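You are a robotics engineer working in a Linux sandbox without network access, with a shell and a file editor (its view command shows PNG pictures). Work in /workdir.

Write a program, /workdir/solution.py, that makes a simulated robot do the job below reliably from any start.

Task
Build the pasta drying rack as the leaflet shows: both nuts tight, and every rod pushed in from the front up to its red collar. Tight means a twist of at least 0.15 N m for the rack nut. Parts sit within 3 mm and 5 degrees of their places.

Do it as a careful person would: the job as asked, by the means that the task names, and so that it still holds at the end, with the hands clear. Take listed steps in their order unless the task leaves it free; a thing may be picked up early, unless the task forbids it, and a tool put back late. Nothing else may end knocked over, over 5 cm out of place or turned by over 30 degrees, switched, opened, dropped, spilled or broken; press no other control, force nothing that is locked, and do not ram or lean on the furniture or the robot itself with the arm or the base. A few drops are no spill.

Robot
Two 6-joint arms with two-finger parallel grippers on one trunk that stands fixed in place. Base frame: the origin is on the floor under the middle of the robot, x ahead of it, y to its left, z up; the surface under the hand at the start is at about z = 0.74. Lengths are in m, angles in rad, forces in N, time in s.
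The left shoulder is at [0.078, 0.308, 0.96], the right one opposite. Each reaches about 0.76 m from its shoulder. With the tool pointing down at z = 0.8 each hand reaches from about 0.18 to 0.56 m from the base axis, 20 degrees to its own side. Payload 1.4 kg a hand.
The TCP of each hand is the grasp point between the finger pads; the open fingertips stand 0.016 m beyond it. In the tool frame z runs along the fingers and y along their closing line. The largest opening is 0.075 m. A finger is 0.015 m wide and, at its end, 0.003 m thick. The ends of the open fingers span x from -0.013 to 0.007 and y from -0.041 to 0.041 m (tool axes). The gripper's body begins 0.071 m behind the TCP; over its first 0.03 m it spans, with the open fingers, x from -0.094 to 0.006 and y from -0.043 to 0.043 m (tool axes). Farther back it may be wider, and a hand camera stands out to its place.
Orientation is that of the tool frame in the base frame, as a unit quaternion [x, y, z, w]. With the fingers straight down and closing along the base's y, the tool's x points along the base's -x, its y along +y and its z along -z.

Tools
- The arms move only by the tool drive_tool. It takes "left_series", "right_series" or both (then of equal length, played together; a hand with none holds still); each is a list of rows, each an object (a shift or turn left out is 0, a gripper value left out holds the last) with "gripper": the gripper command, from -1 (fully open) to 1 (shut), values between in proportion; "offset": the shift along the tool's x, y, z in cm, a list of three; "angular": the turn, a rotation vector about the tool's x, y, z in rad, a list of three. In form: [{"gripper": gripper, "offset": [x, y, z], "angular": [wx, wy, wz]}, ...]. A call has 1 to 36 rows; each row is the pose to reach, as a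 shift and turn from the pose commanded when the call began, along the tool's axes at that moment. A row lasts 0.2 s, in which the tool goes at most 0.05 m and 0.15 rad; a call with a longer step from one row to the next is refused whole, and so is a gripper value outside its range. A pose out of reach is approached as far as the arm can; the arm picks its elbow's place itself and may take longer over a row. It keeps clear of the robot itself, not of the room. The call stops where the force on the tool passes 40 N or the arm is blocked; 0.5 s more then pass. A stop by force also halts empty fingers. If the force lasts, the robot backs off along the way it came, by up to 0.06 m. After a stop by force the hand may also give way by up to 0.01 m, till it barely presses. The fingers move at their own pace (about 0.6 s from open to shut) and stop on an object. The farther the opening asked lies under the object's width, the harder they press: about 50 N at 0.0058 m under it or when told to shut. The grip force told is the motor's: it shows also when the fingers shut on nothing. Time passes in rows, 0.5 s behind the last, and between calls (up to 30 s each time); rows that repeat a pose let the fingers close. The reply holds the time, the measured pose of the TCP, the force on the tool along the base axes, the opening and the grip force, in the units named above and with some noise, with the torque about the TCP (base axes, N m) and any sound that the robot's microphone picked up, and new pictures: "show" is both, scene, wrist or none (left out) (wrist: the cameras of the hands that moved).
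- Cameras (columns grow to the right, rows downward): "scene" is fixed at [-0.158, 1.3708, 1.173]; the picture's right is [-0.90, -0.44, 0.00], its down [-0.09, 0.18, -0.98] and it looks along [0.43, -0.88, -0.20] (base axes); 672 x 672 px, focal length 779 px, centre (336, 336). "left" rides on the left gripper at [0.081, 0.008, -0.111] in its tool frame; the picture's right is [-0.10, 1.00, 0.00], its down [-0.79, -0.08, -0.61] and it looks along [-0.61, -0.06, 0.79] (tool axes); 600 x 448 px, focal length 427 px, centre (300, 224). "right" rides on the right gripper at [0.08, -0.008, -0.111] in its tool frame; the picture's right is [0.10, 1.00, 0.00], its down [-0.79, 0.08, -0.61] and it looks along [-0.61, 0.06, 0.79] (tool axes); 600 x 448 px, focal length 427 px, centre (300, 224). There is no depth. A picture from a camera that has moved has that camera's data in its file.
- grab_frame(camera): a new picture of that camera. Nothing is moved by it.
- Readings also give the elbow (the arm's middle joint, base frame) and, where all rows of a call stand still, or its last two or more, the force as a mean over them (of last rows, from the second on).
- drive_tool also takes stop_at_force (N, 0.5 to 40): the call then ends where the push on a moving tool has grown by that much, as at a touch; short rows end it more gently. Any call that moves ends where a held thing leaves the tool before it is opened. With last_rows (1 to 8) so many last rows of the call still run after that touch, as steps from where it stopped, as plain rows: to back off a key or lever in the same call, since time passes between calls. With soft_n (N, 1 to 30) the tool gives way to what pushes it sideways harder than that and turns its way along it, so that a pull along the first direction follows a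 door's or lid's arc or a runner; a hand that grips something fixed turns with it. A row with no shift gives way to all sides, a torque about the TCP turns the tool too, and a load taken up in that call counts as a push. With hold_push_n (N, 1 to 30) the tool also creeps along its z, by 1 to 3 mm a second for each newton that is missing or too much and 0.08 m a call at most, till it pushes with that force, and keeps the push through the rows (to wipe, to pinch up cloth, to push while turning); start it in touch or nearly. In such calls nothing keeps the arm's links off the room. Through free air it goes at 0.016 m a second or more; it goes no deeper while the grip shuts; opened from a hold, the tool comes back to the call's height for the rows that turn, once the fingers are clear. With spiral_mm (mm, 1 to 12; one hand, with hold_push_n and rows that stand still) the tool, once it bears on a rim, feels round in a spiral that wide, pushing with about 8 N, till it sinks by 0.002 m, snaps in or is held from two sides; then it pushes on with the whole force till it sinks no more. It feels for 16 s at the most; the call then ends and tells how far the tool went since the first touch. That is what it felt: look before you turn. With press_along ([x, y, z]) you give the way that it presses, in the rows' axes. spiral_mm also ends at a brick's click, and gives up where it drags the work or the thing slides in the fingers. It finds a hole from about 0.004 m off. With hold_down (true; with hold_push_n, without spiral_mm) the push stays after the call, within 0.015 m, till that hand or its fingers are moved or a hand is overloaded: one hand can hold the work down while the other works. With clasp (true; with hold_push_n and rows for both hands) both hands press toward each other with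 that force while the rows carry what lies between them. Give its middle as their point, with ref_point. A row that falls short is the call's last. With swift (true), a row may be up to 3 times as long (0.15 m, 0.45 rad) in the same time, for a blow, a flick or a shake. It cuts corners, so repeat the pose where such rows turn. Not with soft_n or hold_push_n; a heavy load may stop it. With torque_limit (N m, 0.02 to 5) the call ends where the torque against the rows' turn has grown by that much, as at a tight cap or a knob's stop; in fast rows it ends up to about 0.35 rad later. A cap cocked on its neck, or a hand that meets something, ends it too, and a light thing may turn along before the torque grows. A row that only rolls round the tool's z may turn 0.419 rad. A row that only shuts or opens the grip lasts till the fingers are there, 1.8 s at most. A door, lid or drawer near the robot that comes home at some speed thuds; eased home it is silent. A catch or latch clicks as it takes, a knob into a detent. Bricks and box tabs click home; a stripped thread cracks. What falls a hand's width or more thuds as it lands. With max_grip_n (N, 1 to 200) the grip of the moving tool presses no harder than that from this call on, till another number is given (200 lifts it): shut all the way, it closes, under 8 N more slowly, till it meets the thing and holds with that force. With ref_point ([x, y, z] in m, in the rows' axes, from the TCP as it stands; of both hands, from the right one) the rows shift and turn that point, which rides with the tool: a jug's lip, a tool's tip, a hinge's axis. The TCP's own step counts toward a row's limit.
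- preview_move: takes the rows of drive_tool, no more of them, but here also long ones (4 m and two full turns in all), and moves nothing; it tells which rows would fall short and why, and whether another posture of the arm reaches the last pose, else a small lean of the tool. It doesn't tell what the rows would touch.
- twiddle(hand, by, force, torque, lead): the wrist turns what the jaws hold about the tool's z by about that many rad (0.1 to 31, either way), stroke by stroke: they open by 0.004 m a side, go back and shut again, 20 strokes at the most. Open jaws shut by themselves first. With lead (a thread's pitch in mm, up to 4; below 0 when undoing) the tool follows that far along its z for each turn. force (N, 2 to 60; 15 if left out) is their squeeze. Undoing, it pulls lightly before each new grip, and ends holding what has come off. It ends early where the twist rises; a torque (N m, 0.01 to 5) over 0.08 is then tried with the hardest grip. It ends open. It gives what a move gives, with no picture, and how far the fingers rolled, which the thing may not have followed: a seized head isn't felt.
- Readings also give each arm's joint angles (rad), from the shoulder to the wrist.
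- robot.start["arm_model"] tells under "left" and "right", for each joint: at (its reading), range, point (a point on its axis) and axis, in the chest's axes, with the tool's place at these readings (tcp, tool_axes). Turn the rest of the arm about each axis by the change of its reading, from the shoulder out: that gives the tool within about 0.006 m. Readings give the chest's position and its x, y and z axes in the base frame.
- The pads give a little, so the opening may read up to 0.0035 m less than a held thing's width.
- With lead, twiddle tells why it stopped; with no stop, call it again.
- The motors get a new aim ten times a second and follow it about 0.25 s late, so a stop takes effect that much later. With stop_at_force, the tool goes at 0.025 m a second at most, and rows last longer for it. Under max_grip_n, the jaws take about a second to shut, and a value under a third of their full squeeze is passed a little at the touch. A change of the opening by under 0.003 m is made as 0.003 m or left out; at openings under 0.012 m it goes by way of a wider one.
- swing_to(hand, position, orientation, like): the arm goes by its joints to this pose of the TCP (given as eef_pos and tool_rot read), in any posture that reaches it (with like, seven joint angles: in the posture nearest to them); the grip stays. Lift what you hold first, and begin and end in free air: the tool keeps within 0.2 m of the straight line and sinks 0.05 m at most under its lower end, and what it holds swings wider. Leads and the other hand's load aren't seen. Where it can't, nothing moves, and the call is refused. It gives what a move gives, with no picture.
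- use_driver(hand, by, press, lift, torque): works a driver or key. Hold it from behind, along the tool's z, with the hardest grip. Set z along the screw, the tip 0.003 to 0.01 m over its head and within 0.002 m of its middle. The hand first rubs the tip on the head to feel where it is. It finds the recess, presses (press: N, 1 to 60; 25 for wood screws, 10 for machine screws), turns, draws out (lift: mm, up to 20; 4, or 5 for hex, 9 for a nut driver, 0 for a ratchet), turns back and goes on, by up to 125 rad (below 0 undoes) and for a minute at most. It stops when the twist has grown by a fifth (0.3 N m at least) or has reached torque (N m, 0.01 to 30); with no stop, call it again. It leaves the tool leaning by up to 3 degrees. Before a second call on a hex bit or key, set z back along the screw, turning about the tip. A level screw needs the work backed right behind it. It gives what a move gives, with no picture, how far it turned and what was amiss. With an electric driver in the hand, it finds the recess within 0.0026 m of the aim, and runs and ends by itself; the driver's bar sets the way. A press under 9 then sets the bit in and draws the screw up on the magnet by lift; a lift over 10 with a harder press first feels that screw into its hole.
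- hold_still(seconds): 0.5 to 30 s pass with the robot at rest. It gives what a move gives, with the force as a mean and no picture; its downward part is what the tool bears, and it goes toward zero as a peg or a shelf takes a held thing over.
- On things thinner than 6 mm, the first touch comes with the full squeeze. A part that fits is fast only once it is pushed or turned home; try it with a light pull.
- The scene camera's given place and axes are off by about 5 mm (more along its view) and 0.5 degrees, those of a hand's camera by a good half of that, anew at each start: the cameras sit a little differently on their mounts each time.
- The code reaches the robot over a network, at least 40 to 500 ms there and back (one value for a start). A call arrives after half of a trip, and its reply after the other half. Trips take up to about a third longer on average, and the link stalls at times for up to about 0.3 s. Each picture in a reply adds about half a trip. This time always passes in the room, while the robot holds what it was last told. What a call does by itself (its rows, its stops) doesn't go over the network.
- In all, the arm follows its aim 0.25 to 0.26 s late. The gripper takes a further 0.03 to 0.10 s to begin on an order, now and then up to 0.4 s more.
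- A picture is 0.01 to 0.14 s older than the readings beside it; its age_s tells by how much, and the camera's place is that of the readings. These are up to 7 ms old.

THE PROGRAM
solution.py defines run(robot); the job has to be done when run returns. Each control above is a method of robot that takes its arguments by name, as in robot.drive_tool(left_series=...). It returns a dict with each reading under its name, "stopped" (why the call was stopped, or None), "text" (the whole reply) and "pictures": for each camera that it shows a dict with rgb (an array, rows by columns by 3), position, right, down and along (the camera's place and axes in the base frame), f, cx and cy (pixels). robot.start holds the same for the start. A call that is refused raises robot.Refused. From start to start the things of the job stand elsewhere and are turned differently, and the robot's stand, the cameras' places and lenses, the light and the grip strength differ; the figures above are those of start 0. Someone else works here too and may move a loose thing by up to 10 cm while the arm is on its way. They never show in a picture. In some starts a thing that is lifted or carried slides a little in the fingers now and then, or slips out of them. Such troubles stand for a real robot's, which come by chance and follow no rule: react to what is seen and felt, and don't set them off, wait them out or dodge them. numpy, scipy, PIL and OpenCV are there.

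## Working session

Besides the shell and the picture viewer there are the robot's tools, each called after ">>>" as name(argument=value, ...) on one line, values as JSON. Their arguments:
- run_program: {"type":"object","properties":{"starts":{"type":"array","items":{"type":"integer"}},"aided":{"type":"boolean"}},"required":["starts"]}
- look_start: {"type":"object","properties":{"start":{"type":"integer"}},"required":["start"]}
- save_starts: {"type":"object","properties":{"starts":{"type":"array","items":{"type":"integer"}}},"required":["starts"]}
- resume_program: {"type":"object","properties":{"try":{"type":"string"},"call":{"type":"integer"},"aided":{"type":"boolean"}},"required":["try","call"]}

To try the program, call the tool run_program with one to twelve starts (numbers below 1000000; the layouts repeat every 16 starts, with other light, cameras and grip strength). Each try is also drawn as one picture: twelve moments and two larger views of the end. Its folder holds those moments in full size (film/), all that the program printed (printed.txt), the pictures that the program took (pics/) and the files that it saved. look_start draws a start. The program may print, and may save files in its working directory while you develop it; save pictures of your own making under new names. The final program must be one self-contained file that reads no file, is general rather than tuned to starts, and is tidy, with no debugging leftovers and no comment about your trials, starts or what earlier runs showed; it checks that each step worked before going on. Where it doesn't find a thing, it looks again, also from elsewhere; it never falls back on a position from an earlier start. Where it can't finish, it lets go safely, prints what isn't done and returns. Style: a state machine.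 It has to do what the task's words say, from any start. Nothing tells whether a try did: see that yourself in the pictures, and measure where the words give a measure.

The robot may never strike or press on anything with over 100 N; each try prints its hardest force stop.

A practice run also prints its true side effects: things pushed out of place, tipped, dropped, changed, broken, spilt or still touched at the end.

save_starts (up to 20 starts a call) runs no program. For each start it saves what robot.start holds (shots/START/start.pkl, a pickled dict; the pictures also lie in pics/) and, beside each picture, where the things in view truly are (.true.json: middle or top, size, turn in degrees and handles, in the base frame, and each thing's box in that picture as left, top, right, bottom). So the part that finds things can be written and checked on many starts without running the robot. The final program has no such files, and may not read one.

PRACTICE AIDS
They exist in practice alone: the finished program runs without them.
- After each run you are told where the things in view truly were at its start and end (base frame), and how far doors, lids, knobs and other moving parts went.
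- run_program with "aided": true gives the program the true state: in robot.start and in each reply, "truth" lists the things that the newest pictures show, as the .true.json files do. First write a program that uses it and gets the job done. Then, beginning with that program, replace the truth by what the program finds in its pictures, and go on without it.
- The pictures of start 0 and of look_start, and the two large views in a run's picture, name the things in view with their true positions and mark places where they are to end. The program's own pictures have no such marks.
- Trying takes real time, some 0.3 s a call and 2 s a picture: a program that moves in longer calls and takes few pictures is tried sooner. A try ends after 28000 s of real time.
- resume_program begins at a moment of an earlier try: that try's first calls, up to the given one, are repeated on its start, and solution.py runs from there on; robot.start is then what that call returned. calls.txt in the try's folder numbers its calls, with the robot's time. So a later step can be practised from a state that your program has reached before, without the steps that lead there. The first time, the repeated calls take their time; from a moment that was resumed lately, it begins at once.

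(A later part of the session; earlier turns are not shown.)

```bash
cd /workdir; cat src/70_job.py
```

```text
# ---------------------------------------------------------------- the job

class Job(Bench):
    """The leaflet's steps as a state machine. A state does one piece of work and checks it; the next state
    follows from what is then known to be done. A setback leads to RECOVER, too many of them to STOP."""
    MOST_TROUBLES, MOST_SETBACKS = 7, 40
    ROLLS = [pose(rotation=turn(roll * DEG * EX)) for roll in (0, -15, 15, -30, 30)]

    def __init__(self, robot):
        super().__init__(robot)
        self.setbacks = 0
        self.shifted = self.pushed = self.checked = False

    def run(self, state="SURVEY"):
        states = {"SURVEY": self.survey, "SEARCH": self.search, "SHIFT": self.shift_base,
                  "POST": self.fit_post, "BEAM": self.fit_beam, "NUT": self.fit_nut, "TIGHTEN": self.tighten,
                  "ROD": self.fit_rod, "PRESS": self.press_rod, "CHECK": self.check, "UPRIGHT": self.set_upright,
                  "RECOVER": self.recover}
        while state not in ("DONE", "STOP"):
            dbg('=====', state, 'call', self.robot.n, 't', self.robot.clock); self._state = state; dump_job(self, 'c%d' % self.robot.n)
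            try:
                states[state]()
            except (Setback, self.robot.Refused) as setback:
                print("%s: %s" % (state, setback))
                dbg('!!!!! SETBACK', state, setback, 'call', self.robot.n)
                self.troubles, self.setbacks = self.troubles + 1, self.setbacks + 1
                state = "RECOVER" if self.troubles < self.MOST_TROUBLES and self.setbacks < self.MOST_SETBACKS else "STOP"
            else:
                self.troubles *= state in ("RECOVER", "SEARCH")
                state = self.next_state()
        self.finish()

    def next_state(self):
        def in_work(parts, hosts):
            return any(part.parent in hosts and not part.placed for part in parts)

        def left(parts):
            return not all(part.placed for part in parts)

        due = {"SURVEY": not self.first_poses, "SEARCH": self.missing(), "SHIFT": not self.shifted,
               "POST": left(self.posts), "BEAM": left([self.beam]),
               "TIGHTEN": in_work(self.nuts, self.posts), "NUT": left(self.nuts),
               "PRESS": in_work(self.rods, [self.beam]), "ROD": left(self.rods), "CHECK": not self.checked,
               "UPRIGHT": self.checked and self.pushed and not -0.0006 < self.beam.frame[1, 3] < 0.0018}
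        return next((state for state, is_due in due.items() if is_due), "DONE")

    # ---- finding the parts, and setbacks

    def survey(self):
        pictures, frame = self.first_look(), self.world.where(self.base)
        around = apply(frame, [(end * 0.33, out, 0) for end in (-1, 1) for out in (-0.04, 0.13)])
        for _ in self.explore(pictures, around, 14 * bool(self.missing())):
            self.find_parts(Map(pictures))
            if not self.missing():
                break
        self.first_poses = {part: self.world.where(part) for part in self.world.known()}

    def search(self):
        """Finds a lost part again. A nut on a stud and a rod in a hole belong to the rack."""
        world, part = self.world, self.missing()[0]
        if not self.hunt(part):
            self.troubles += 2
            raise Setback("a %s is not to be found" % part.kind)
        frame = world.where(part)
        dbg('found', part.kind, mm(apply(frame, part.cloud.mean(0))), frame[:3, LONG_AXIS[part.kind]].round(2))
        for post in self.posts if part.kind == "nut" and self.beam.placed else ():
            x, y, z = (frame - self.nut_seat(post))[:3, 3]
            if np.hypot(x, y) < 0.004 and -0.004 < z < THREAD + 0.003 and frame[2, 2] > 0.8:
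                world.put(part, shifted(self.nut_seat(post), max(0, z) * EZ), SLIDE * [1, 1, 3, 1, 1, 0], post)
        if self.hole_of(part) is not None:
            world.put(part, frame, SLIDE * 3, self.beam)

    def free(self, arm):
        """Takes a hand away from its work. A rod that stays in its hole is let go of there."""
        arm.read(self.robot.hold_still(seconds=0.5))
        self.feel_hold(arm)
        part = self.held(arm)
        if arm.retreat is not None and not part:
            arm.set_fingers(arm.grip.opening)
        self.withdraw(arm)
        if part and self.hole_of(part) is not None:
            self.leave_rod(arm, self.hole_of(part), self.rod_out(arm, self.hole_of(part)))

    def recover(self):
        """Gets the hands clear, and makes sure of what they hold and of the base."""
        for arm in sorted(self.arms, key=self.is_idle, reverse=True):
            self.free(arm)
            if self.held(arm):
                self.check_hold(arm)
            else:
                with contextlib.suppress(Setback):
                    self.park(arm)
        if not self.first_poses:
            return
        self.track("scene", {self.base: NUDGED * 3})
        if self.base.seen.is_amiss():
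            pictures = [self.world.grab("scene")]
            list(self.explore(pictures, [self.world.where(self.base)[:3, 3]], 6))
            self.find_base(Map(pictures))
            self.world.cover = self.world.fit(pictures, [self.base], self.world.cover, False, worth=0.1)
            self.world.absorb()

    def finish(self):
        for arm in self.arms:
            with contextlib.suppress(Setback, self.robot.Refused):
                self.free(arm)
            with contextlib.suppress(Setback, self.robot.Refused):
                if self.held(arm):
                    self.lay_down(arm)
                self.park(arm)
        undone = [part.kind for part in self.world.parts if part.kind in MASS and not part.placed]
        if undone or not self.checked:
            print("Not done:", ", ".join("%d x %s" % (undone.count(kind), kind) for kind in MASS if kind in undone)
                  or "the last check")
        else:
            print("The rack is built.")

    # ---- making the base's place workable

    def strain(self, base):
        """By how much a rack on a base at this pose would be too near or too far for the rods, or too far for the nuts."""
        shoulders = np.array([arm.true(arm.joints)[1][0, :2] for arm in self.arms])
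        tails = apply(base, [(hole, ROD_STROKE + ROD_HALF + out, 0) for hole in HOLES for out in (0.012, -0.03, -0.07)])
        studs = apply(base, [(end * HALF_SPAN, 0, 0) for end in (-1, 1)])
        near, far = (np.linalg.norm(points[:, None, :2] - shoulders, axis=2).min(1) for points in (tails, studs))
        middle = np.linalg.norm(base[:2, 3] - shoulders, axis=1)
        return float(np.maximum(0, [0.075 - near.min(), far.max() - 0.515, middle.max() - 0.61]).sum())

    def push_options(self, frame, way, length):
        """(cost, arm, tool at the start, tool at the end) for pushing the base by the middle of a side."""
        side = frame[:3, 3] - way * (np.abs(way @ frame[:3, :3]) @ BASE_SIZE / 2) + 0.012 * EZ
        tips = np.vstack([corners((-0.013, -0.003, 0.016), (0.007, 0.003, 0.016)),
                          corners((-0.023, -0.007, 0), (0.007, 0.007, 0))])
        for arm in self.arms:
            before, after = self.room(arm, 0), self.room(arm, 0, ignore=[self.base])
            for yaw, pitch in itertools.product((0, -30, 30, -60, 60), (0, 12, 25)):
                axes = hand_axes(heading(side - arm.points[0]) + yaw * DEG, pitch * DEG)
                touch = pose(side - way * (tips @ axes.T @ way).max(), axes)
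                start, end = shifted(touch, -0.012 * way), shifted(touch, length * way)
                found = self.reach(before, [shifted(start, 0.05 * EZ), start], 0.003), self.reach(after, [end], 0.003)
                if all(found):
                    yield found[0][0] + found[1][0] + abs(yaw) / 100 - pitch / 50, arm, start, end

    def shift_base(self):
        """Pushes the base a little if the rack could not be built where it lies."""
        frame, options = self.world.where(self.base), []
        self.shifted = True
        dbg('strain', mm(self.strain(frame)))
        for way, length in itertools.product([sign * axis for sign in (-1, 1) for axis in frame[:3, :2].T], (0.015, 0.025, 0.033)):
            goal = shifted(frame, length * way)
            if self.strain(goal) < self.strain(frame) - 0.003 and self.is_clear(self.base, goal, 0.008):
                options += [(1000 * self.strain(goal) + 50 * length + cost, way, *rest)
                            for cost, *rest in self.push_options(frame, way, length)]
        if not options:
            return
        _, way, arm, start, end = cheapest(options)
        dbg('shift', way, arm.side, mm(start[:3, 3]), mm(end[:3, 3]))
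        above = shifted(start, 0.05 * EZ)
        self.make_room(arm, [arm.solve(above), arm.solve(end)])
        self.go(arm, arm.solve(above), 0)
        arm.grip, arm.retreat = Grip(None, 0, 0, 0), above
        self.glide(arm, start, pace=0.4)
        arm.settle(start, close=0.002, square=0.03, tries=2)
        left = self.feed(arm, end, way, None, 20, 0.008)
        self.glide(arm, shifted(arm.tool(), -0.012 * way), pace=0.4)
        self.withdraw(arm)
        length = (end[:3, 3] - start[:3, 3]) @ way - 0.012
        self.world.put(self.base, shifted(frame, max(0, length - left) * way), LYING * [2, 2, 1, 1, 1, 1])
        self.track(arm.side, {self.base: STILL})
        self.track("scene", {self.base: STILL})
        self.watch(arm, self.world.where(self.base)[:3, 3], elevation=60, distance=0.33)
        dbg('shifted by', mm(difference(self.world.where(self.base), frame)), 'strain', mm(self.strain(self.world.where(self.base))))

    # ---- what the insertions share

    def choose(self, parts, key):
        """The part in a hand, else the loose one for which key is least."""
        loose = [part for part in parts if not part.placed]
        return min(loose, key=lambda part: (not part.is_held(), key(self.world.where(part)[:3, 3])))

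    def seating(self, arm, grip, least, part, seat, away, turns=(np.eye(4),)):
        """Cost, postures and turn of the easiest way to bring a part from away to its seat and draw back, or None."""
        empty = self.room(arm, grip.opening, ignore=[part])
        loaded = self.room(arm, grip.width, [(part, inverse(grip.frame))])
        ways = []
        for symmetry in turns:
            tool = seat @ symmetry @ grip.frame
            found = self.reach(empty, [shifted(tool, away), shifted(tool, away / 2), tool, tool @ BACK], least)
            if found and loaded.gap(found[1][0]) > least:
                ways.append((found[0] + norm(rotvec(symmetry[:3, :3])) * (part.kind == "rod"), found[1], symmetry))
        return cheapest(ways)

    def present(self, arm, host, postures, points, elevation, facings):
        """Takes the held part to the first posture. There the other hand and the room's camera look at
        the points till the part's place against its host is sure."""
        world, part = self.world, self.held(arm)
        planned = inverse(part.frame)
        self.make_room(arm, postures)
        self.go(arm, postures[0])
        self.check_hold(arm)
        slip = difference(inverse(part.frame), planned)
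        if norm(slip[:3]) > 0.008 or norm(slip[3:]) > 6 * DEG:
            raise Setback("the %s has shifted in the hand" % part.kind)
        arm.retreat = arm.tool()
        self.track("scene", {host: SLIDE * [1, 1, 0, 0, 0, 0], self.base: NUDGED, part: SLIDE})
        if self.base.seen.is_amiss():
            raise Setback("the base is not where it was")
        for count, facing in enumerate(facings):
            doubts = [norm(world.doubt(part, host, point)[:3]) for point in points]
            dbg('doubts', mm(doubts))
            if count and max(doubts) < 0.0008:
                break
            if any(self.watch(arm.partner, points[i], postures, elevation, facing=facing) for i in np.argsort(doubts)[::-1]):
                if part.seen.is_amiss(0.7):
                    self.track(arm.partner.side, {part: SLIP}, 0.75)

    def line_up(self, arm, goal, point, miss, within, square=0.012):
        """Brings the held part to goal() till the other hand sees miss() within bounds."""
        part = self.held(arm)
        for _ in range(4):
            self.glide(arm, goal(), pace=0.3)
            arm.settle(goal(), point, square=square)
            self.track(arm.partner.side, {part: SLIDE / 2}, 0.65)
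            dbg('line up', part.kind, mm(miss()))
            if miss() < within or part.seen.is_amiss():
                break
        if miss() > 2.5 * within or part.seen.is_amiss():
            raise Setback("the %s cannot be lined up" % part.kind)

    def lower(self, arm, goal, offsets, height, point, within, force, rest):
        """Lines the held part up at a height over its seat, by its offsets() from there, and works it down
        till less than rest is left. Where it catches it is tried a little to each side. Returns what is left."""
        part, square = self.held(arm), 0.006 if point is None else 0.012
        for aside in 0.0018 * np.array([0 * EX, 0 * EX, EX, -EX, EY, -EY]):
            def miss():
                return np.linalg.norm((offsets() - aside)[:, :2], axis=1).max()

            self.line_up(arm, lambda: shifted(goal(height), aside), point, miss, within, square)
            for down in (0.003, 0.006, 0.009):
                arm.settle(shifted(goal(height - down), aside), point, close=0.0009, square=square, tries=2)
            left = self.feed(arm, goal(0), -EZ, point, force, 0.004 if part.kind == "nut" else 0.006)
            dbg('lowered', part.kind, mm(aside), 'left', mm(left), mm(miss()))
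            if left < rest and miss() < 0.009:
                return left
            self.world.loosen(part, 3 * SLIDE)
            self.world.loosen(self.base, 3 * NUDGED)
        raise Setback("the %s does not go into its place" % part.kind)

    def release(self, arm, frame, spread, host, retreat=None):
        """Lets go of a part that should now be at frame, and measures it. Returns its shift and turn from there."""
        world, part = self.world, self.held(arm)
        world.put(part, frame, STILL, host)
        world.loosen(part, spread, frame)
        meant, tallies = part.frame, []
        self.let_go(arm, retreat)
        for camera in (arm.partner.side, arm.side, "scene"):
            world.loosen(self.base, NUDGED)
            world.look(camera)
            tallies.append(part.seen)
        miss = difference(inverse(meant) @ part.frame, np.eye(4))
        dbg('released', part.kind, [tuple(t) for t in tallies], mm(miss[:3]), dg(miss[3:]))
        if sum(tallies, UNSEEN).is_amiss(0.35) and max(tally.share() for tally in tallies) < 0.55:
            world.lose(part)
            raise Setback("the %s did not stay in its place" % part.kind)
        return miss

    # ---- posts

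    def socket(self, end):
        return self.world.where(self.base) @ pose((end * HALF_SPAN, 0, BASE_SIZE[2] / 2))

    def fit_post(self):
        world = self.world
        taken = [np.sign(post.frame[0, 3]) for post in self.posts if post.placed]
< truncated lines 277-355 >
...rip.cost, arm, grip) for arm in self.arms for grip in grips_of("nut")])
        arm, (_, yaws) = self.fetch(nut, lambda *choice: self.stroke(*choice, post))

        def goal(height, yaw=yaws[0]):
            return self.nut_seat(post) @ pose(height * EZ, turn(yaw * EZ)) @ inverse(nut.frame)

        def offsets():
            return (world.where(nut) - self.nut_seat(post))[None, :3, 3]

        postures = [arm.solve(goal(0.03))] + [arm.solve(goal(0, yaw)) for yaw in yaws[::2]]
        tip = self.nut_seat(post)[:3, 3] + STUD_FREE * EZ
        self.present(arm, post, postures, [tip + 0.006 * EZ], 10, [-arm.sign * EY - 0.3 * EX, -EX])
        left = self.lower(arm, goal, offsets, STUD_FREE + 0.004, tip, 0.001, 2.5, THREAD + 0.0025)
        with contextlib.suppress(Setback):
            self.glide(arm, *(goal(left, yaw) for yaw in yaws[1:]), pace=0.7, push=-2 * EZ)
        self.feel_hold(arm)
        off = self.release(arm, shifted(self.nut_seat(post), THREAD * EZ), [0.001, 0.001, 0.002, 0.01, 0.01, 0], post,
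                           shifted(arm.tool(), 0.028 * EZ))
        if norm(off[:2]) > 0.003 or off[2] > 0.004:
            world.put(nut, world.where(nut), SLIDE)
            raise Setback("the nut does not sit on the stud")

    def reach_nut(self, nuts):
        """Brings an open hand over the nut that is easiest to turn. Returns the nut, the arm and its stroke."""
        option = cheapest((grip.cost + way[0] + self.whim(), nut, arm, grip, way[1])
                          for nut, arm, grip in itertools.product(nuts, self.arms, grips_of("nut"))
                          for way in [self.stroke(arm, grip, 0.003, nut.parent)] if way)
        if option is None:
            raise Setback("neither arm can turn the nut")
        _, nut, arm, grip, yaws = option
        dbg('reach nut', arm.side, dg(np.arccos(-grip.frame[2, 2])), dg(yaws))
        postures = [arm.solve(self.nut_seat(nut.parent) @ pose(height * EZ, turn(yaw * EZ)) @ grip.frame)
                    for height, yaw in [(0.032, yaws[-1])] + [(0.002, yaw) for yaw in yaws[::2]]]
        self.make_room(arm, postures)
        self.go(arm, postures[0], grip.opening)
        self.confirm(arm, nut)
        arm.grip, arm.retreat = grip, arm.tool()
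        return nut, arm, yaws

    def tighten(self):
        """Turns a nut stroke by stroke in a light grip, which slips when it is down, and then wrings it."""
        nut, arm, yaws = self.reach_nut([nut for nut in self.nuts if nut.parent in self.posts and not nut.placed])
        post, gap = nut.parent, np.clip(nut.frame[2, 3] - POST_LENGTH - BEAM_SIZE[2], 0, THREAD)

        def goal(yaw):
            return self.nut_seat(post) @ pose((max(0, gap) + 0.0005) * EZ, turn(yaw * EZ)) @ arm.grip.frame

        def yaw_now():
            middle = yaws.mean()
            return middle + difference(arm.tool(), goal(middle))[5]

        def regrip(yaw, force):
            arm.set_fingers(2 * NUT_RADIUS + 0.008)
            self.glide(arm, *map(goal, np.linspace(yaw_now(), yaw, 9)), pace=1.3)
            if norm(difference(goal(yaw), arm.tool())[:3]) > 0.002:
                arm.settle(goal(yaw), close=0.0015, square=0.03, tries=2)
            if abs(arm.set_fingers(0, force) - 2 * NUT_RADIUS) > 0.004:
                raise Setback("the %s hand lost the nut" % arm.side)

        self.glide(arm, goal(yaws[-1]), pace=0.4)
        for count in itertools.count(1):
            regrip(yaws[0], 14)
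            self.glide(arm, *map(goal, yaws[1:]), pace=1.1, push=-1.5 * EZ)
            gap -= PITCH * (yaws[0] - yaw_now()) / (2 * np.pi)
            dbg('stroke', count, 'gap', mm(gap), mm(difference(arm.tool(), goal(yaws[-1]))[:3]), mm(arm.opening), arm.torque[2])
            if arm.torque[2] > 0.15 or gap < -0.5 * PITCH:
                regrip(yaws[len(yaws) // 2 - 1], 200)
                if self.wring(arm, goal, yaw_now):
                    break
                gap -= PITCH / 12
            if gap < -4 * PITCH:
                raise Setback("the nut does not get tight")
            if count % 5 == 0:
                self.world.put(nut, shifted(self.nut_seat(post), max(0, gap) * EZ), SLIDE * [1, 1, 3, 1, 1, 0], post)
                self.track(arm.side, {self.base: NUDGED})
        self.world.put(nut, self.nut_seat(post), SLIDE * [1, 1, 7, 1, 1, 0], post)
        self.let_go(arm, shifted(arm.tool(), 0.028 * EZ))
        self.track(arm.side, {self.beam: SLIDE / 2, self.base: NUDGED})
        nut.placed = True

    @staticmethod
    def wring(arm, goal, yaw_now):
        """Twists the nut in the hand with well over the torque that is asked for. Returns whether it withstood."""
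        first, twist, torques = yaw_now(), 0.4, [0, 0]
        while twist < 1.25 and torques[-1] < 0.42 and first - yaw_now() < 30 * DEG:
            before = yaw_now()
            arm.lean(arm.solve(goal(before), arm.joints), 0 * EZ, rows=4, twist=-twist)
            torques.append(arm.torque[2])
            dbg('   wring', twist, dg(before - yaw_now()), arm.torque[2])
            twist += 0.1 * (before - yaw_now() < 1.5 * DEG)
        arm.lean(arm.solve(goal(yaw_now()), arm.joints), 0 * EZ)
        return twist > 1.25 or torques[-1] >= 0.42 or min(torques[-2:]) > 0.33

    # ---- rods

    def rod_seat(self, hole):
        return self.world.where(self.beam) @ pose(hole * EX, turn(-np.pi / 2 * EZ))

    def hole_of(self, part):
        """The hole that a part sticks in, if it is such a rod."""
        for hole in HOLES if part.kind == "rod" and self.beam.placed else ():
            x, y, z = apply(inverse(self.world.where(part)) @ self.rod_seat(hole), -BEAM_SIZE[1] / 2 * EX)
            if np.hypot(y, z) < 0.007 and abs(x) < ROD_HALF - 0.003:
                return hole
        return None

    def rod_way(self, arm, grip, least, rod, hole):
        seat = self.rod_seat(hole)
        away = -(ROD_STROKE + 0.012) * seat[:3, 0]
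        return grip.frame[0, 3] < COLLAR_BACK and self.seating(arm, grip, least, rod, seat, away, self.ROLLS)

    def fit_rod(self):
        """The holes are filled from the ends inward, each with the rod that lies farthest to its side."""
        world = self.world
        holes = [hole for hole in HOLES if not any(rod.placed and abs(rod.frame[0, 3] - hole) < 0.01 for rod in self.rods)]
        side = next((arm.sign for arm in self.arms if self.held(arm)), -1 if holes[0] < 0.01 else 1)
        rod = self.choose(self.rods, lambda place: -side * place[1] + 0.1 * self.whim())
        hole = min(holes, key=lambda hole: -side * hole + 0.03 * self.whim())
        arm, (_, postures, roll) = self.fetch(rod, lambda *choice: self.rod_way(*choice, rod, hole))
        dbg('rod', hole, arm.side, 'roll', dg(rotvec(roll[:3, :3])[0]))

        def goal(out):
            return self.rod_seat(hole) @ pose(-out * EX) @ roll @ inverse(rod.frame)

        mouth = apply(self.rod_seat(hole), -(BEAM_SIZE[1] / 2 + 0.004) * EX)
        self.present(arm, self.beam, postures, [mouth], 25, [-arm.sign * EY - 0.5 * EX])
        self.thread_rod(arm, hole, goal)
        self.push_rod(arm, hole, goal)

    def rod_out(self, arm, hole):
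        """How far the held rod would be from home if the frame stood upright."""
        return -(inverse(self.rod_seat(hole)) @ self.world.where(self.held(arm)))[0, 3]

    def sway(self, arm, hole):
        """How far the held rod has pushed the beam back, and how far it is from home in it. The frame leans at
        the least push, so this shows a rod that catches long before the arm feels it."""
        world, rod, upright = self.world, self.held(arm), self.rod_seat(hole)
        for camera in (arm.partner.side, "scene"):
            beam, frame = world.probe(camera, {self.beam: (LEAN, self.socket(0)), rod: (SLIP, None)})
            tally = sum((part.seen for part in world.known() if part.placed), UNSEEN)
            if tally.matched > 40 and not tally.is_amiss():
                sway = (beam - world.where(self.beam))[:3, 3] @ upright[:3, 0]
                return sway, sway - (inverse(upright) @ frame)[0, 3]
        raise Setback("the frame is not to be made out")

    def thread_rod(self, arm, hole, goal):
        """Creeps into the hole with the rod's tip. A touch there bends the wrist aside, so the tip is aimed a
        little to the other side of the middle, and elsewhere if it catches."""
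        rod, axis = self.held(arm), self.rod_seat(hole)[:3, 0]

        def tip(depth):
            return apply(self.rod_seat(hole), (depth - BEAM_SIZE[1] / 2) * EX)

        def miss(aside):
            return norm(cross(apply(self.world.where(rod), ROD_HALF * EX) - tip(0) - aside, axis))

        across = unit(cross(axis, arm.jacobian(arm.joints, tip(0))[:3] @ arm.give(arm.joints, axis, tip(0))))
        for against, beside in ((1, 0), (2, 0), (1, 1.3), (1, -1.3), (0, 0)):
            aside = 0.001 * (against * cross(across, axis) + beside * across)
            self.line_up(arm, lambda: shifted(goal(ROD_STROKE + 0.004), aside), tip(-0.004) + aside, lambda: miss(aside), 0.001)
            for depth in (-0.001, 0.002, 0.005, 0.008, 0.011):
                off = aside * ramp(depth, 0.008, 0.002)
                arm.settle(shifted(goal(ROD_STROKE - depth), off), tip(depth) + off, close=0.0009, square=0.02, tries=2)
                dbg('   creep', mm(depth), mm(apply(inverse(self.rod_seat(hole)) @ self.world.where(rod), ROD_HALF * EX) + [0.015, 0, 0]), arm.force)
            sway, out = self.sway(arm, hole)
            dbg('threaded', mm(aside), 'depth', mm(ROD_STROKE - self.rod_out(arm, hole)), mm(ROD_STROKE - out), 'sway', mm(sway))
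            if out < ROD_STROKE - 0.006:
                return
        raise Setback("the rod does not go into its hole")

    def push_rod(self, arm, hole, goal):
        """Slides the held rod in till its collar is at the beam and leans the frame a little."""
        sway, out, self.pushed = 0.0, self.rod_out(arm, hole), True
        for stage in (0.105, 0.08, 0.055, 0.03, 0.015, 0.005, -0.0015, -0.0035, -0.0055, -0.0075):
            if stage < self.rod_out(arm, hole):
                self.glide(arm, goal(stage), pace=0.3)
                arm.settle(goal(stage if stage < 0 else self.rod_out(arm, hole)), close=0.0011, square=0.03, tries=2)
                sway, out = self.sway(arm, hole)
                dbg('stage', mm(stage), 'sway', mm(sway), 'out', mm(out), mm((inverse(self.rod_seat(hole)) @ self.world.where(self.held(arm)))[:3, 3]))
                if sway > 0.007 and stage > 0.02:
                    raise Setback("the rod catches in its hole")
                if stage < 0.02 and (sway > 0.0045 or (sway > 0.0006 and out < 0.001)):
                    break
        if sway > 0.003:
            arm.settle(goal(self.rod_out(arm, hole) + sway - 0.002), close=0.001, square=0.03, tries=3)
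        self.feel_hold(arm)
        self.leave_rod(arm, hole, max(0, out))

    def leave_rod(self, arm, hole, out):
        """Lets go of a rod that should stand out so far, and sees whether it is home."""
        rod, spread = self.held(arm), [0.003 + min(abs(out), 0.006) / 2, 0.0004, 0.0004, 0, 0.012, 0.012]
        rod.placed = out - self.release(arm, self.rod_seat(hole) @ pose(-out * EX), spread, self.beam)[0] < 0.0015

    def press_rod(self):
        """Takes a rod that stands out of its hole behind the collar and pushes it home."""
        world, options = self.world, []
        rod = next(rod for rod in self.rods if rod.parent is self.beam and not rod.placed)
        hole = HOLES[np.abs(HOLES - rod.frame[0, 3]).argmin()]
        seat = self.rod_seat(hole)
        frame = seat @ pose((inverse(seat) @ world.where(rod))[0, 3] * EX)
        world.put(rod, frame, SLIDE, self.beam)
        for arm, grip, roll in itertools.product(self.arms, grips_of("rod"), self.ROLLS):
            first, last = frame @ roll @ grip.frame, seat @ roll @ grip.frame
            found = grip.frame[0, 3] < COLLAR_BACK and self.reach(
                self.room(arm, grip.opening, ignore=[rod]), [first @ BACK, first, last, last @ BACK], -0.001)
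            if found:
                options.append((grip.cost + found[0] + abs(roll[2, 1]) + self.whim(), arm, grip, roll, found[1]))
        if not options:
            raise Setback("neither arm reaches a rod that stands out")
        _, arm, grip, roll, postures = cheapest(options)
        self.make_room(arm, postures)
        self.watch(arm.partner, apply(seat, -BEAM_SIZE[1] / 2 * EX), postures, 25, facing=-arm.sign * EY - 0.5 * EX)
        self.grasp(arm, rod, grip, roll)
        self.push_rod(arm, hole, lambda out: self.rod_seat(hole) @ pose(-out * EX) @ roll @ inverse(rod.frame))
        if not rod.placed:
            raise Setback("a rod does not go in up to its collar")

    # ---- the last look

    def check(self):
        """Looks the rack over, and takes up again whatever is not home."""
        world, parts, pictures = self.world, self.rods + self.nuts, []

        def doubt():
            for part in parts:
                spread = [0.003, 0, 0, 0, 0.004, 0.004] if part.kind == "rod" else [0, 0, 0.001, 0, 0, 0]
                world.loosen(part, spread, world.where(part))

        world.loosen(self.beam, LEAN / 2, self.socket(0))
        world.look("scene")
        for arm in self.arms:
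            self.park(arm.partner)
            for place, elevation in ((0.04, 55), (0.13, 50), (HALF_SPAN, 10)):
                doubt()
                target = apply(world.where(self.beam), (arm.sign * place, 0.02, 0.01))
                pictures += filter(None, [self.watch(arm, target, elevation=elevation)])
        doubt()
        world.cover = world.fit(pictures, parts, world.cover, False, worth=0.2)
        world.absorb()
        for part in parts:
            out = part.frame[1, 3] if part.kind == "rod" else part.frame[2, 3] - POST_LENGTH - BEAM_SIZE[2]
            dbg('check', part.kind, tuple(part.seen), mm(out))
            part.placed = out < (0.0018 if part.kind == "rod" else THREAD / 2)
            if part.seen.is_amiss():
                world.lose(part)
        self.checked = all(part.placed for part in parts)
        if not self.checked:
            raise Setback("a part is not home")

    def set_upright(self):
        """Takes the frame by a nut and stands it upright, since it may stick where a rod has leaned it."""
        self.pushed, lean = False, self.beam.frame[1, 3]
        dbg('upright', mm(lean))
        nut, arm, yaws = self.reach_nut(self.nuts)
        goal = self.nut_seat(nut.parent) @ pose(0.0005 * EZ, turn(yaws[-1] * EZ)) @ arm.grip.frame
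        self.checked = False
        self.glide(arm, goal, pace=0.4)
        arm.settle(goal, square=0.03, tries=3)
        arm.set_fingers(0, 7)
        arm.settle(shifted(goal, -(lean + 0.0012 * np.sign(lean)) * self.socket(0)[:3, 1]), close=0.0005, square=0.03)
        self.let_go(arm, shifted(arm.tool(), 0.028 * EZ))


def run(robot):
    Job(robot).run()
```

```bash
cd /workdir; sed -n 272,358p src/70_job.py
```

```text
        return self.world.where(self.base) @ pose((end * HALF_SPAN, 0, BASE_SIZE[2] / 2))

    def fit_post(self):
        world = self.world
        taken = [np.sign(post.frame[0, 3]) for post in self.posts if post.placed]
        end = next(end for end in (1, -1) if end not in taken)
        post = self.choose(self.posts, lambda place: norm(place - self.socket(end)[:3, 3]))
        arm, (_, postures, symmetry) = self.fetch(post, lambda *choice: self.seating(
            *choice, post, self.socket(end), 0.035 * EZ, symmetries_of("post")))

        def goal(height):
            return shifted(self.socket(end) @ symmetry, height * EZ) @ inverse(post.frame)

        def offsets():
            return apply(world.where(post), [-TENON_LENGTH * EZ]) - self.socket(end)[:3, 3]

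        rim = self.socket(end)[:3, 3]
        sides = apply(self.socket(end), [(-end, 0.3, 0), (-0.3 * end, 1, 0), (-end, -0.5, 0)]) - rim
        self.present(arm, self.base, postures, [rim + 0.012 * EZ], 35, sides)
        self.lower(arm, goal, offsets, TENON_LENGTH + 0.005, rim, 0.0012, 8, 0.003)
        arm.lean(arm.joints, -12 * EZ, rim)
        arm.relax()
        self.feel_hold(arm)
        off = self.release(arm, self.socket(end) @ symmetry, [0.0004, 0.0004, 0.001, 0.015, 0.015, 0.01], self.base)
        if norm(off[:3]) > 0.002 or norm(off[3:5]) > 3 * DEG:
            raise Setback("the post does not stand right")
        post.placed = True

    # ---- beam

    def beam_seat(self):
        right, left = sorted((apply(self.world.where(post), POST_LENGTH * EZ) for post in self.posts),
                             key=lambda top: top[1])
        return flat(*((left + right) / 2 + BEAM_SIZE[2] / 2 * EZ), heading(left - right))

    def fit_beam(self):
        world, beam = self.world, self.beam
        for arm in filter(self.is_idle, self.arms):
            self.park(arm)
        arm, (_, postures, _) = self.fetch(beam, lambda arm, grip, least: grip.width == BEAM_SIZE[2] and self.seating(
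            arm, grip, least, beam, self.beam_seat(), (STUD_LENGTH + 0.018) * EZ))

        def goal(height):
            return shifted(self.beam_seat(), height * EZ) @ inverse(beam.frame)

        def tips():
            return apply(self.beam_seat(), [(end * HALF_SPAN, 0, STUD_LENGTH - BEAM_SIZE[2] / 2) for end in (-1, 1)])

        def offsets():
            return apply(world.where(beam), [(end * HALF_SPAN, 0, -BEAM_SIZE[2] / 2) for end in (-1, 1)]) - tips()

        self.present(arm, self.base, postures, tips(), 15, [None, -EX, arm.sign * -EY])
        self.lower(arm, goal, offsets, STUD_LENGTH + 0.006, None, 0.0016, 8, 0.003)
        arm.relax()
        self.feel_hold(arm)
        off = self.release(arm, self.beam_seat(), [0.001, 0.001, 0.001, 0.01, 0.005, 0.004], self.base)
        if off[2] + abs(off[4]) * HALF_SPAN > 0.0025:
            raise Setback("the beam does not lie on the posts")
        for post in self.posts:
            world.put(post, world.where(post), [0.0005, 0.0005, 0.0003, 0.003, 0.003, 0.01], beam)
        beam.placed = True

    # ---- nuts

    def nut_seat(self, post):
        return pose(apply(self.world.where(post), (POST_LENGTH + BEAM_SIZE[2]) * EZ))

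    def stroke(self, arm, grip, least, post):
        """Cost and headings of the widest easy clockwise stroke of a hand about a post's stud, or None."""
        seat, space = self.nut_seat(post), self.room(arm, grip.opening, ignore=self.nuts)
        yaws = heading(seat[:3, 3] - arm.points[0]) + np.arange(60, -61, -15) * DEG
        tools = [seat @ pose(rotation=turn(yaw * EZ)) @ grip.frame for yaw in yaws]
        found = [self.reach(space, [tool, shifted(tool, 0.035 * EZ)], least - 0.003) for tool in tools]
        return cheapest((max(one[0] for one in found[first:last + 1]) + 6 / (last - first), yaws[first:last + 1])
                        for first, last in itertools.combinations(range(len(yaws)), 2)
                        if last - first > 1 and all(found[first:last + 1]))

    def fit_nut(self):
        world = self.world
        post = max((post for post in self.posts if not any(nut.parent is post for nut in self.nuts)),
                   key=lambda post: world.where(post)[1, 3])
        nut = self.choose(self.nuts, lambda place: -place[1] + self.whim())
        if nut.is_held() and self.troubles > 1:
            self.lay_down(nut.parent, [(grip.cost, arm, grip) for arm in self.arms for grip in grips_of("nut")])
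        arm, (_, yaws) = self.fetch(nut, lambda *choice: self.stroke(*choice, post))

        def goal(height, yaw=yaws[0]):
```

```bash
cd /workdir; sed -n 1,300p src/60_skills.py
```

```text
# ---------------------------------------------------------------- grips

# frame: the tool's pose in the part's axes; width: of the part there; opening: of the fingers on the way in.
Grip = namedtuple("Grip", "frame width opening cost")
BACK, LIFT = pose((0, 0, -0.05)), 0.036 * EZ


def grips_of(kind):
    """The ways to hold a part, each for one of its symmetric poses. The dear ones are for parts that have fallen."""
    if kind == "post":
        spots = [(POST_LENGTH - 0.02, 35, 0), (POST_LENGTH - 0.018, 25, 0.2), (POST_LENGTH - 0.025, 47, 0.2),
                 (POST_LENGTH - 0.03, 62, 0.6), (POST_LENGTH - 0.04, 80, 1.2), (0.12, 70, 1.5), (0.09, 90, 2),
                 (0.08, 115, 2.5), (0.05, 90, 3), (0.1, -90, 3), (0.12, -65, 3), (0.08, -115, 3)]
        return [Grip(pose(height * EZ, hand_axes(0, pitch * DEG)) @ pose(-shallow * EZ), POST_SIDE, 0.06 - 2 * shallow,
                     cost + 200 * shallow) for height, pitch, cost in spots for shallow in (0, 0.008)[:1 + (cost > 0.5)]]
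    if kind == "beam":
        level = [Grip(pose(place * EX, hand_axes((yaw - 90) * DEG, np.pi / 2, roll * DEG)) @ pose(-shallow * EZ),
                      BEAM_SIZE[2], 0.06, abs(yaw) / 100 + 20 * abs(place) + 400 * shallow)
                 for place in (0, -0.038, 0.038) for yaw in (0, -15, 15, -30, 30) for roll in (-90, 90)
                 for shallow in (0, 0.006)[:1 + (abs(yaw) < 20)]]
        above = [Grip(pose(rotation=turn(tip * DEG * EX))
                      @ pose((place, 0, 0.007 + abs(lean) / 15000 + abs(tip) / 2700), hand_axes(0, lean * DEG)),
                      BEAM_SIZE[1], 0.048 if tip else 0.06, abs(lean - 10) / 40 + abs(tip) / 8 + 6 * abs(place))
                 for place in (-0.065, 0.04) for lean in (15, 0, 30, -15) for tip in (0, -12, 12, -22, 22)]
        return level + above
    if kind == "nut":
        return [Grip(pose((0.013 if -45 < pitch < 0 else 0.012) * EZ, hand_axes(0, pitch * DEG))
                     @ pose((0.002, 0, -0.0095)), 2 * NUT_RADIUS, 0.045, abs(pitch - 22) / 30 + 3 * (abs(pitch) > 45))
                for pitch in (0, 12, 25, 32, 38, -12, -25, 58, 70, 90, 120, -60, -90, -130, 180)]
    return [Grip(pose((place, 0, height), hand_axes(0, pitch * DEG)), 2 * ROD_RADIUS, 0.021, abs(pitch - 30) / 30 + cost)
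            for place, height, cost in ((-0.042, 0.005, 0), (0.05, 0.005, 1.5), (-0.042, 0.0115, 2), (0.05, 0.0135, 3.5),
                                        (-0.085, 0.0115, 4)) for pitch in (30, 15, 42, 0, -20)]


def clasped(kind, frame):
    """How a part at this pose in the tool's axes lies once the fingers have shut: square between them."""
    axis = frame[:3, LONG_AXIS[kind]]
    normal = unit(EY - axis * axis[1])
    if kind in ("post", "beam"):
        normal = max(np.vstack([frame[:3, :3].T, -frame[:3, :3].T]), key=lambda face: face[1])
    pivot = frame[:3, 3] - axis * (axis @ frame[:3, 3])
    return shifted(turned(frame, unit(cross(normal, EY)) * np.arccos(min(1, normal[1])), pivot), -pivot[1] * EY)


def symmetries_of(kind):
    if kind == "beam":
        return [pose(rotation=turn(np.pi * axis)) for axis in (0 * EX, EZ, EX, EY)]
    axis, count = {"post": (EZ, 4), "nut": (EZ, 18), "rod": (EX, 12)}[kind]
    return [pose(rotation=turn(2 * np.pi * k / count * axis)) for k in range(count)]


def rests_of(kind):
    """The poses in which a part stays on a level top, against a frame on that top."""
    if kind == "post":
        return [pose((-POST_LENGTH / 2, 0, POST_SIDE / 2), turn(np.pi / 2 * EY))]
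    if kind == "beam":
        return [pose(BEAM_SIZE[2] / 2 * EZ), pose(BEAM_SIZE[1] / 2 * EZ, turn(np.pi / 2 * EX))]
    if kind == "nut":
        return [np.eye(4), pose(NUT_RADIUS * EZ, turn(np.pi / 2 * EY)), pose(NUT_HEIGHT * EZ, turn(np.pi * EY))]
    slope = (COLLAR_RADIUS - ROD_RADIUS) / (ROD_HALF - COLLAR_FRONT)
    return [pose((COLLAR_RADIUS + slope * COLLAR_FRONT) * EZ, turn(slope * EY))]


# ---------------------------------------------------------------- moving, looking, taking

# Standard deviations along and about the world's axes or, for a part in a hand, the tool's.
LYING = np.array([0.004, 0.004, 0.0001, 0.0002, 0.0002, 2 * DEG])
STANDING = np.array([0.004, 0.004, 0.0005, 0.005, 0.005, DEG])
SLIDE = np.array([0.0003] * 3 + [0.004] * 3)
SLIP = np.array([0.002, 0.0004, 0.002, 0.005, 0.025, 0.005])
NUDGED = np.array([0.0002, 0.0002, 0, 0, 0, 0.001])
STRAY = np.array([0.006] * 3 + [0.06] * 3)
LEAN = np.array([0, 0, 0, 0.03, 0, 0])
STILL = np.zeros(6)


class Bench:
    """The skills that the steps of the job are made of."""
    # Poses of the left hand: TCP, then yaw, pitch and roll in degrees. The right hand mirrors them.
    HOME = ((0.25, 0.47, 1.0), 15, 10, 0)
    FIRST_VIEWS = [((0.30, 0.45, 0.98), 10, 10, -60), ((0.30, 0.38, 0.93), 10, 15, 0), ((0.27, 0.30, 0.90), -10, 0, 0),
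                   ((0.29, 0.28, 0.945), -40, 50, 0), ((0.33, 0.18, 1.0), -30, 40, 40), ((0.30, 0.12, 1.02), -50, 45, -50),
                   ((0.28, 0.15, 0.97), -10, 10, 0), ((0.27, 0.30, 0.98), -35, 15, 0)]

    def __init__(self, robot):
        self.robot = robot
        self.world = World(robot)
        self.arms = list(self.world.arms.values())
        self.base, self.beam, self.rest = (self.world.all(kind)[0] for kind in ("base", "beam", "rest"))
        self.posts, self.nuts, self.rods = (self.world.all(kind) for kind in ("post", "nut", "rod"))
        self.homes = {arm: self.posture(arm, self.HOME) for arm in self.arms}
        self.random = np.random.default_rng(0)
        self.first_poses = {}
        self.troubles = 0

    def whim(self):
        """Noise on the costs, so that what has just failed is tried in another way."""
        return self.random.uniform(0, 0.6 * self.troubles)

    # ---- motion

    @staticmethod
    def posture(arm, view, shift=0.0):
        (x, y, z), yaw, pitch, roll = view
        axes = hand_axes(arm.sign * yaw * DEG, pitch * DEG, arm.sign * roll * DEG)
        return arm.solve(shifted(pose((x, arm.sign * y, z), axes), shift))

    def held(self, arm):
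        return next((part for part in self.world.known() if part.parent is arm), None)

    def feel_hold(self, arm):
        part = self.held(arm)
        if part and arm.opening < 0.5 * arm.grip.width:
            self.world.lose(part)
            arm.load = 0
            raise Setback("the %s slipped out of the %s hand" % (part.kind, arm.side))

    def follow(self, arm, path, opening=None, pace=1.0, push=0.0):
        if path is None:
            raise Setback("the %s arm finds no way to a pose" % arm.side)
        stopped = arm.drive(path, opening, pace, push)
        self.feel_hold(arm)
        if stopped:
            raise Setback("the %s arm was stopped: %s" % (arm.side, stopped))

    def travel(self, arm, path, opening):
        """Follows a path through free air, and makes sure of its end."""
        if arm.adrift and not arm.load:
            arm.anchor()
        self.follow(arm, path, opening)
        if np.abs(arm.joints - path[-1]).max() > 0.06:
            dbg('re-anchor', mm(arm.joints - path[-1]))
            arm.anchor()
            self.follow(arm, Space(self.world, arm).route(path[-1]))

    def go(self, arm, joints, opening=None):
        """Goes to a posture by a free way."""
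        if joints is None:
            raise Setback("a pose is out of the %s arm's reach" % arm.side)
        if opening is not None and opening < arm.opening - 0.006:
            arm.set_fingers(opening)
        path = Space(self.world, arm, opening=opening).route(joints)
        if path is None and self.is_idle(arm.partner):
            self.travel(arm.partner, Space(self.world, arm.partner).route(self.homes[arm.partner]), None)
            path = Space(self.world, arm, opening=opening).route(joints)
        self.travel(arm, path, opening)

    def glide(self, arm, *goals, pace=0.6, push=0.0):
        """Goes in straight lines."""
        self.follow(arm, arm.line(goals), pace=pace, push=push)

    def feed(self, arm, goal, way, point, limit, step=0.006):
        """Works the tool to goal along way, pushing harder while it does not get on. Returns what is left."""
        force, left = 0.0, np.inf
        while force <= limit:
            now = (goal[:3, 3] - arm.tool()[:3, 3]) @ way
            dbg('   feed left', mm(now), 'force', force, arm.force)
            if now < 0.0005:
                break
            force += 2.5 if now > left - 0.25 * step else 0
            left = now
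            joints = arm.solve(shifted(goal, -way * max(0, left - step)), arm.joints, margin=0.01)
            if joints is None or arm.lean(joints, force * way, point, 2):
                break
        self.feel_hold(arm)
        return (goal[:3, 3] - arm.tool()[:3, 3]) @ way

    def withdraw(self, arm):
        """Takes a hand that is at work straight back to where it can move freely."""
        goal, arm.retreat = arm.retreat, None
        if goal is not None:
            self.glide(arm, goal, pace=0.5)

    def is_idle(self, arm):
        return self.held(arm) is None and arm.retreat is None

    def park(self, arm):
        if np.abs(arm.joints - self.homes[arm]).max() > 0.1:
            self.go(arm, self.homes[arm], None if self.held(arm) else MAX_OPENING)

    def make_room(self, arm, postures):
        postures = [joints for joints in postures if joints is not None]
        if postures and self.is_idle(arm.partner) and Space(self.world, arm).partner_gap(postures) < 0.03:
            self.park(arm.partner)

    @staticmethod
    def reach(space, tools, least=0.001):
        """A cost for their awkwardness and the postures for a run of tool poses, or None."""
        postures, limits = [], space.arm.limits
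        for tool in tools:
            postures.append(space.arm.solve(tool, postures[-1] if postures else None, margin=0.04 + 5 * least))
            if postures[-1] is None:
                return None
        if not all(space.gap(joints) > least for joints in postures):
            return None
        slack = np.minimum(postures - limits[:, 0], limits[:, 1] - postures).min(0)
        return float(np.maximum(0, [0.3, 0.3, 0.4, 0.25, 0.5, 0.3] - slack).sum() * 4), postures

    def room(self, arm, opening=None, carried=(), ignore=()):
        """The space as it will be with the other arm parked."""
        others = [part for part in self.world.known() if part.is_held()]
        return Space(self.world, arm, list(ignore) + others, list(carried), opening, self.homes[arm.partner])

    def is_clear(self, part, frame, least):
        """Whether a part that lies there is clear of the others, and of the cradles that the rods came in."""
        others = [apply(self.world.where(other), other.cloud) for other in self.world.known() if other is not part]
        others += [apply(shifted(place, side * EY), other.cloud) for other, place in self.first_poses.items()
                   if other.kind == "rod" for side in (-0.018, 0.018)]
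        return all(solid.distance(apply(inverse(frame @ solid.frame), np.vstack(others))).min() > least
                   for solid in part.solids)

    # ---- looking

    def watch(self, arm, target, postures=(), elevation=30, distance=0.22, facing=None):
        """Takes a picture of a place, from the side of facing if that can be, clear of the other arm's postures."""
        world = self.world
        spaces = [Space(world, arm, opening=0.07, partner_at=joints) for joints in [None, *postures]]
        near = heading(arm.points[0] - target)
        wanted = near if facing is None else heading(facing)
        views = itertools.product(near + np.arange(-100, 101, 12.5) * DEG, (10, 22, 35, 50, 65), (0, 0.05, 0.11, 0.19))
        views = sorted(views, key=lambda view: abs(wrap(view[0] - wanted)) * 1.5 + abs(view[1] - elevation) / 20
                       + view[2] / 0.08 + self.whim())
        for apart, (azimuth, rise, farther) in itertools.product((0.039, 0.028), views):
            eye = target + (distance + farther) * (turn(azimuth * EZ) @ turn(-rise * DEG * EY))[:, 0]
            axes = hand_axes(azimuth + np.pi, (62 - rise) * DEG)
            joints = arm.solve(pose(eye - axes @ arm.seat[:3, 3], axes), margin=0.06)
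            if joints is None or np.abs(joints - arm.joints).max() < 0.1 or not spaces[0].in_sight(eye, target):
                continue
            is_free = all(space.gap(joints) > 0.018 and space.partner_gap([joints]) > apart for space in spaces)
            path = is_free and spaces[0].route(joints)
            if path:
                dbg('watch', arm.side, 'off', dg(wrap(azimuth - wanted)), 'rise', rise, farther)
                self.travel(arm, path, 0.07)
                return world.look(arm.side)
        return None

    def track(self, camera, spreads, least=0.45):
        """Looks, allowing that some parts have shifted by their spreads, or by much more if they fit badly."""
        world = self.world
        picture = world.grab(camera)
        for part, spread in spreads.items():
            world.loosen(part, spread)
        world.update(picture)
        for part in spreads:
            if part.seen.is_amiss(least):
                world.recover(picture, part)

    def find_base(self, plan):
        reachable = np.array(list(itertools.product(np.arange(0.25, 0.65, 0.005), np.arange(-0.3, 0.3, 0.005))))
        score, place, yaw = plan.bar(plan.evidence(["brown"], [TABLE + 0.024])[0], *BASE_SIZE[:2], reachable)
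        dbg('base', score, place)
        if score < 0.5:
            raise Setback("the base is not to be seen")
        yaw = np.pi / 2 + wrap(yaw - np.pi / 2, np.pi)
        self.world.put(self.base, flat(*place, TABLE + BASE_SIZE[2] / 2, yaw), LYING * [5, 5, 1, 1, 1, 2])

    def admit(self, kind, guesses, spread, pictures):
        """Puts a missing part at the best of the guesses, if its outline is there and is not that of a known one."""
        world, options = self.world, []
        part = next((part for part in world.all(kind) if part.frame is None), None)
        others = [world.where(other)[:3, 3] for other in world.all(kind) if other.frame is not None]

        def is_new(frame):
            return all(norm(other - frame[:3, 3]) > (0.012 if kind == "rod" else 0.02) for other in others)

        for guess in filter(is_new, guesses) if part else ():
            tally, frame = world.trial(part, guess, spread, pictures)
            dbg('admit', kind, mm(frame[:3, 3]), frame[:3, LONG_AXIS.get(kind, 0)].round(2), tuple(tally))
            if tally.share() > 0.45 and is_new(frame):
                options.append((-tally.score() * tally.share(), frame))
        if options:
            world.put(part, cheapest(options)[1], spread)
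        return bool(options)

    def find_parts(self, plan):
        """Finds the parts as they are laid out: in their holders, or on the table."""
        missing = {part.kind for part in self.world.parts if part.frame is None}
        if "post" in missing:
            layers = plan.evidence(["wood"], TABLE + np.array([0.04, 0.065, 0.09, 0.13, 0.17]))
            for a, b in itertools.combinations(plan.spots((layers.min(0) + layers.mean(0)) / 2, 0.012, 0.2)[:4], 2):
                if abs(norm(a - b) - 0.18) < 0.02:
                    yaw = heading(a - b)
                    for place in (a, b):
                        self.admit("post", [flat(*place, TABLE + REST_SIZE[2], yaw)], STANDING, plan.pictures)
                    self.admit("rest", [flat(*(a + b) / 2, TABLE + REST_SIZE[2] / 2, yaw)], LYING, plan.pictures)
        if "beam" in missing:
            score, place, yaw = plan.bar(plan.evidence(["wood"], [TABLE + 0.018])[0], *BEAM_SIZE[:2])
            if score > 0.6:
                self.admit("beam", [flat(*place, TABLE + BEAM_SIZE[2] / 2, yaw)], LYING, plan.pictures)
        if "nut" in missing:
            for place in plan.spots(plan.evidence(["green"], [TABLE + 0.014])[0], 0.012, 0.0):
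                self.admit("nut", [flat(*place, TABLE, 0)], LYING, plan.pictures)
        if "rod" in missing:
            wood, red = (plan.evidence([kind], [ROD_LEVEL])[0] for kind in ("wood", "red"))
            collar = (COLLAR_BACK + COLLAR_FRONT) / 2
            for place in plan.spots(red, 0.005, -0.5):
                near = place + np.array(list(itertools.product((-0.002, 0, 0.002), repeat=2)))
                score, place, yaw = plan.bar(np.maximum(wood, red), 2 * ROD_HALF, ROD_RADIUS, near, -collar)
```

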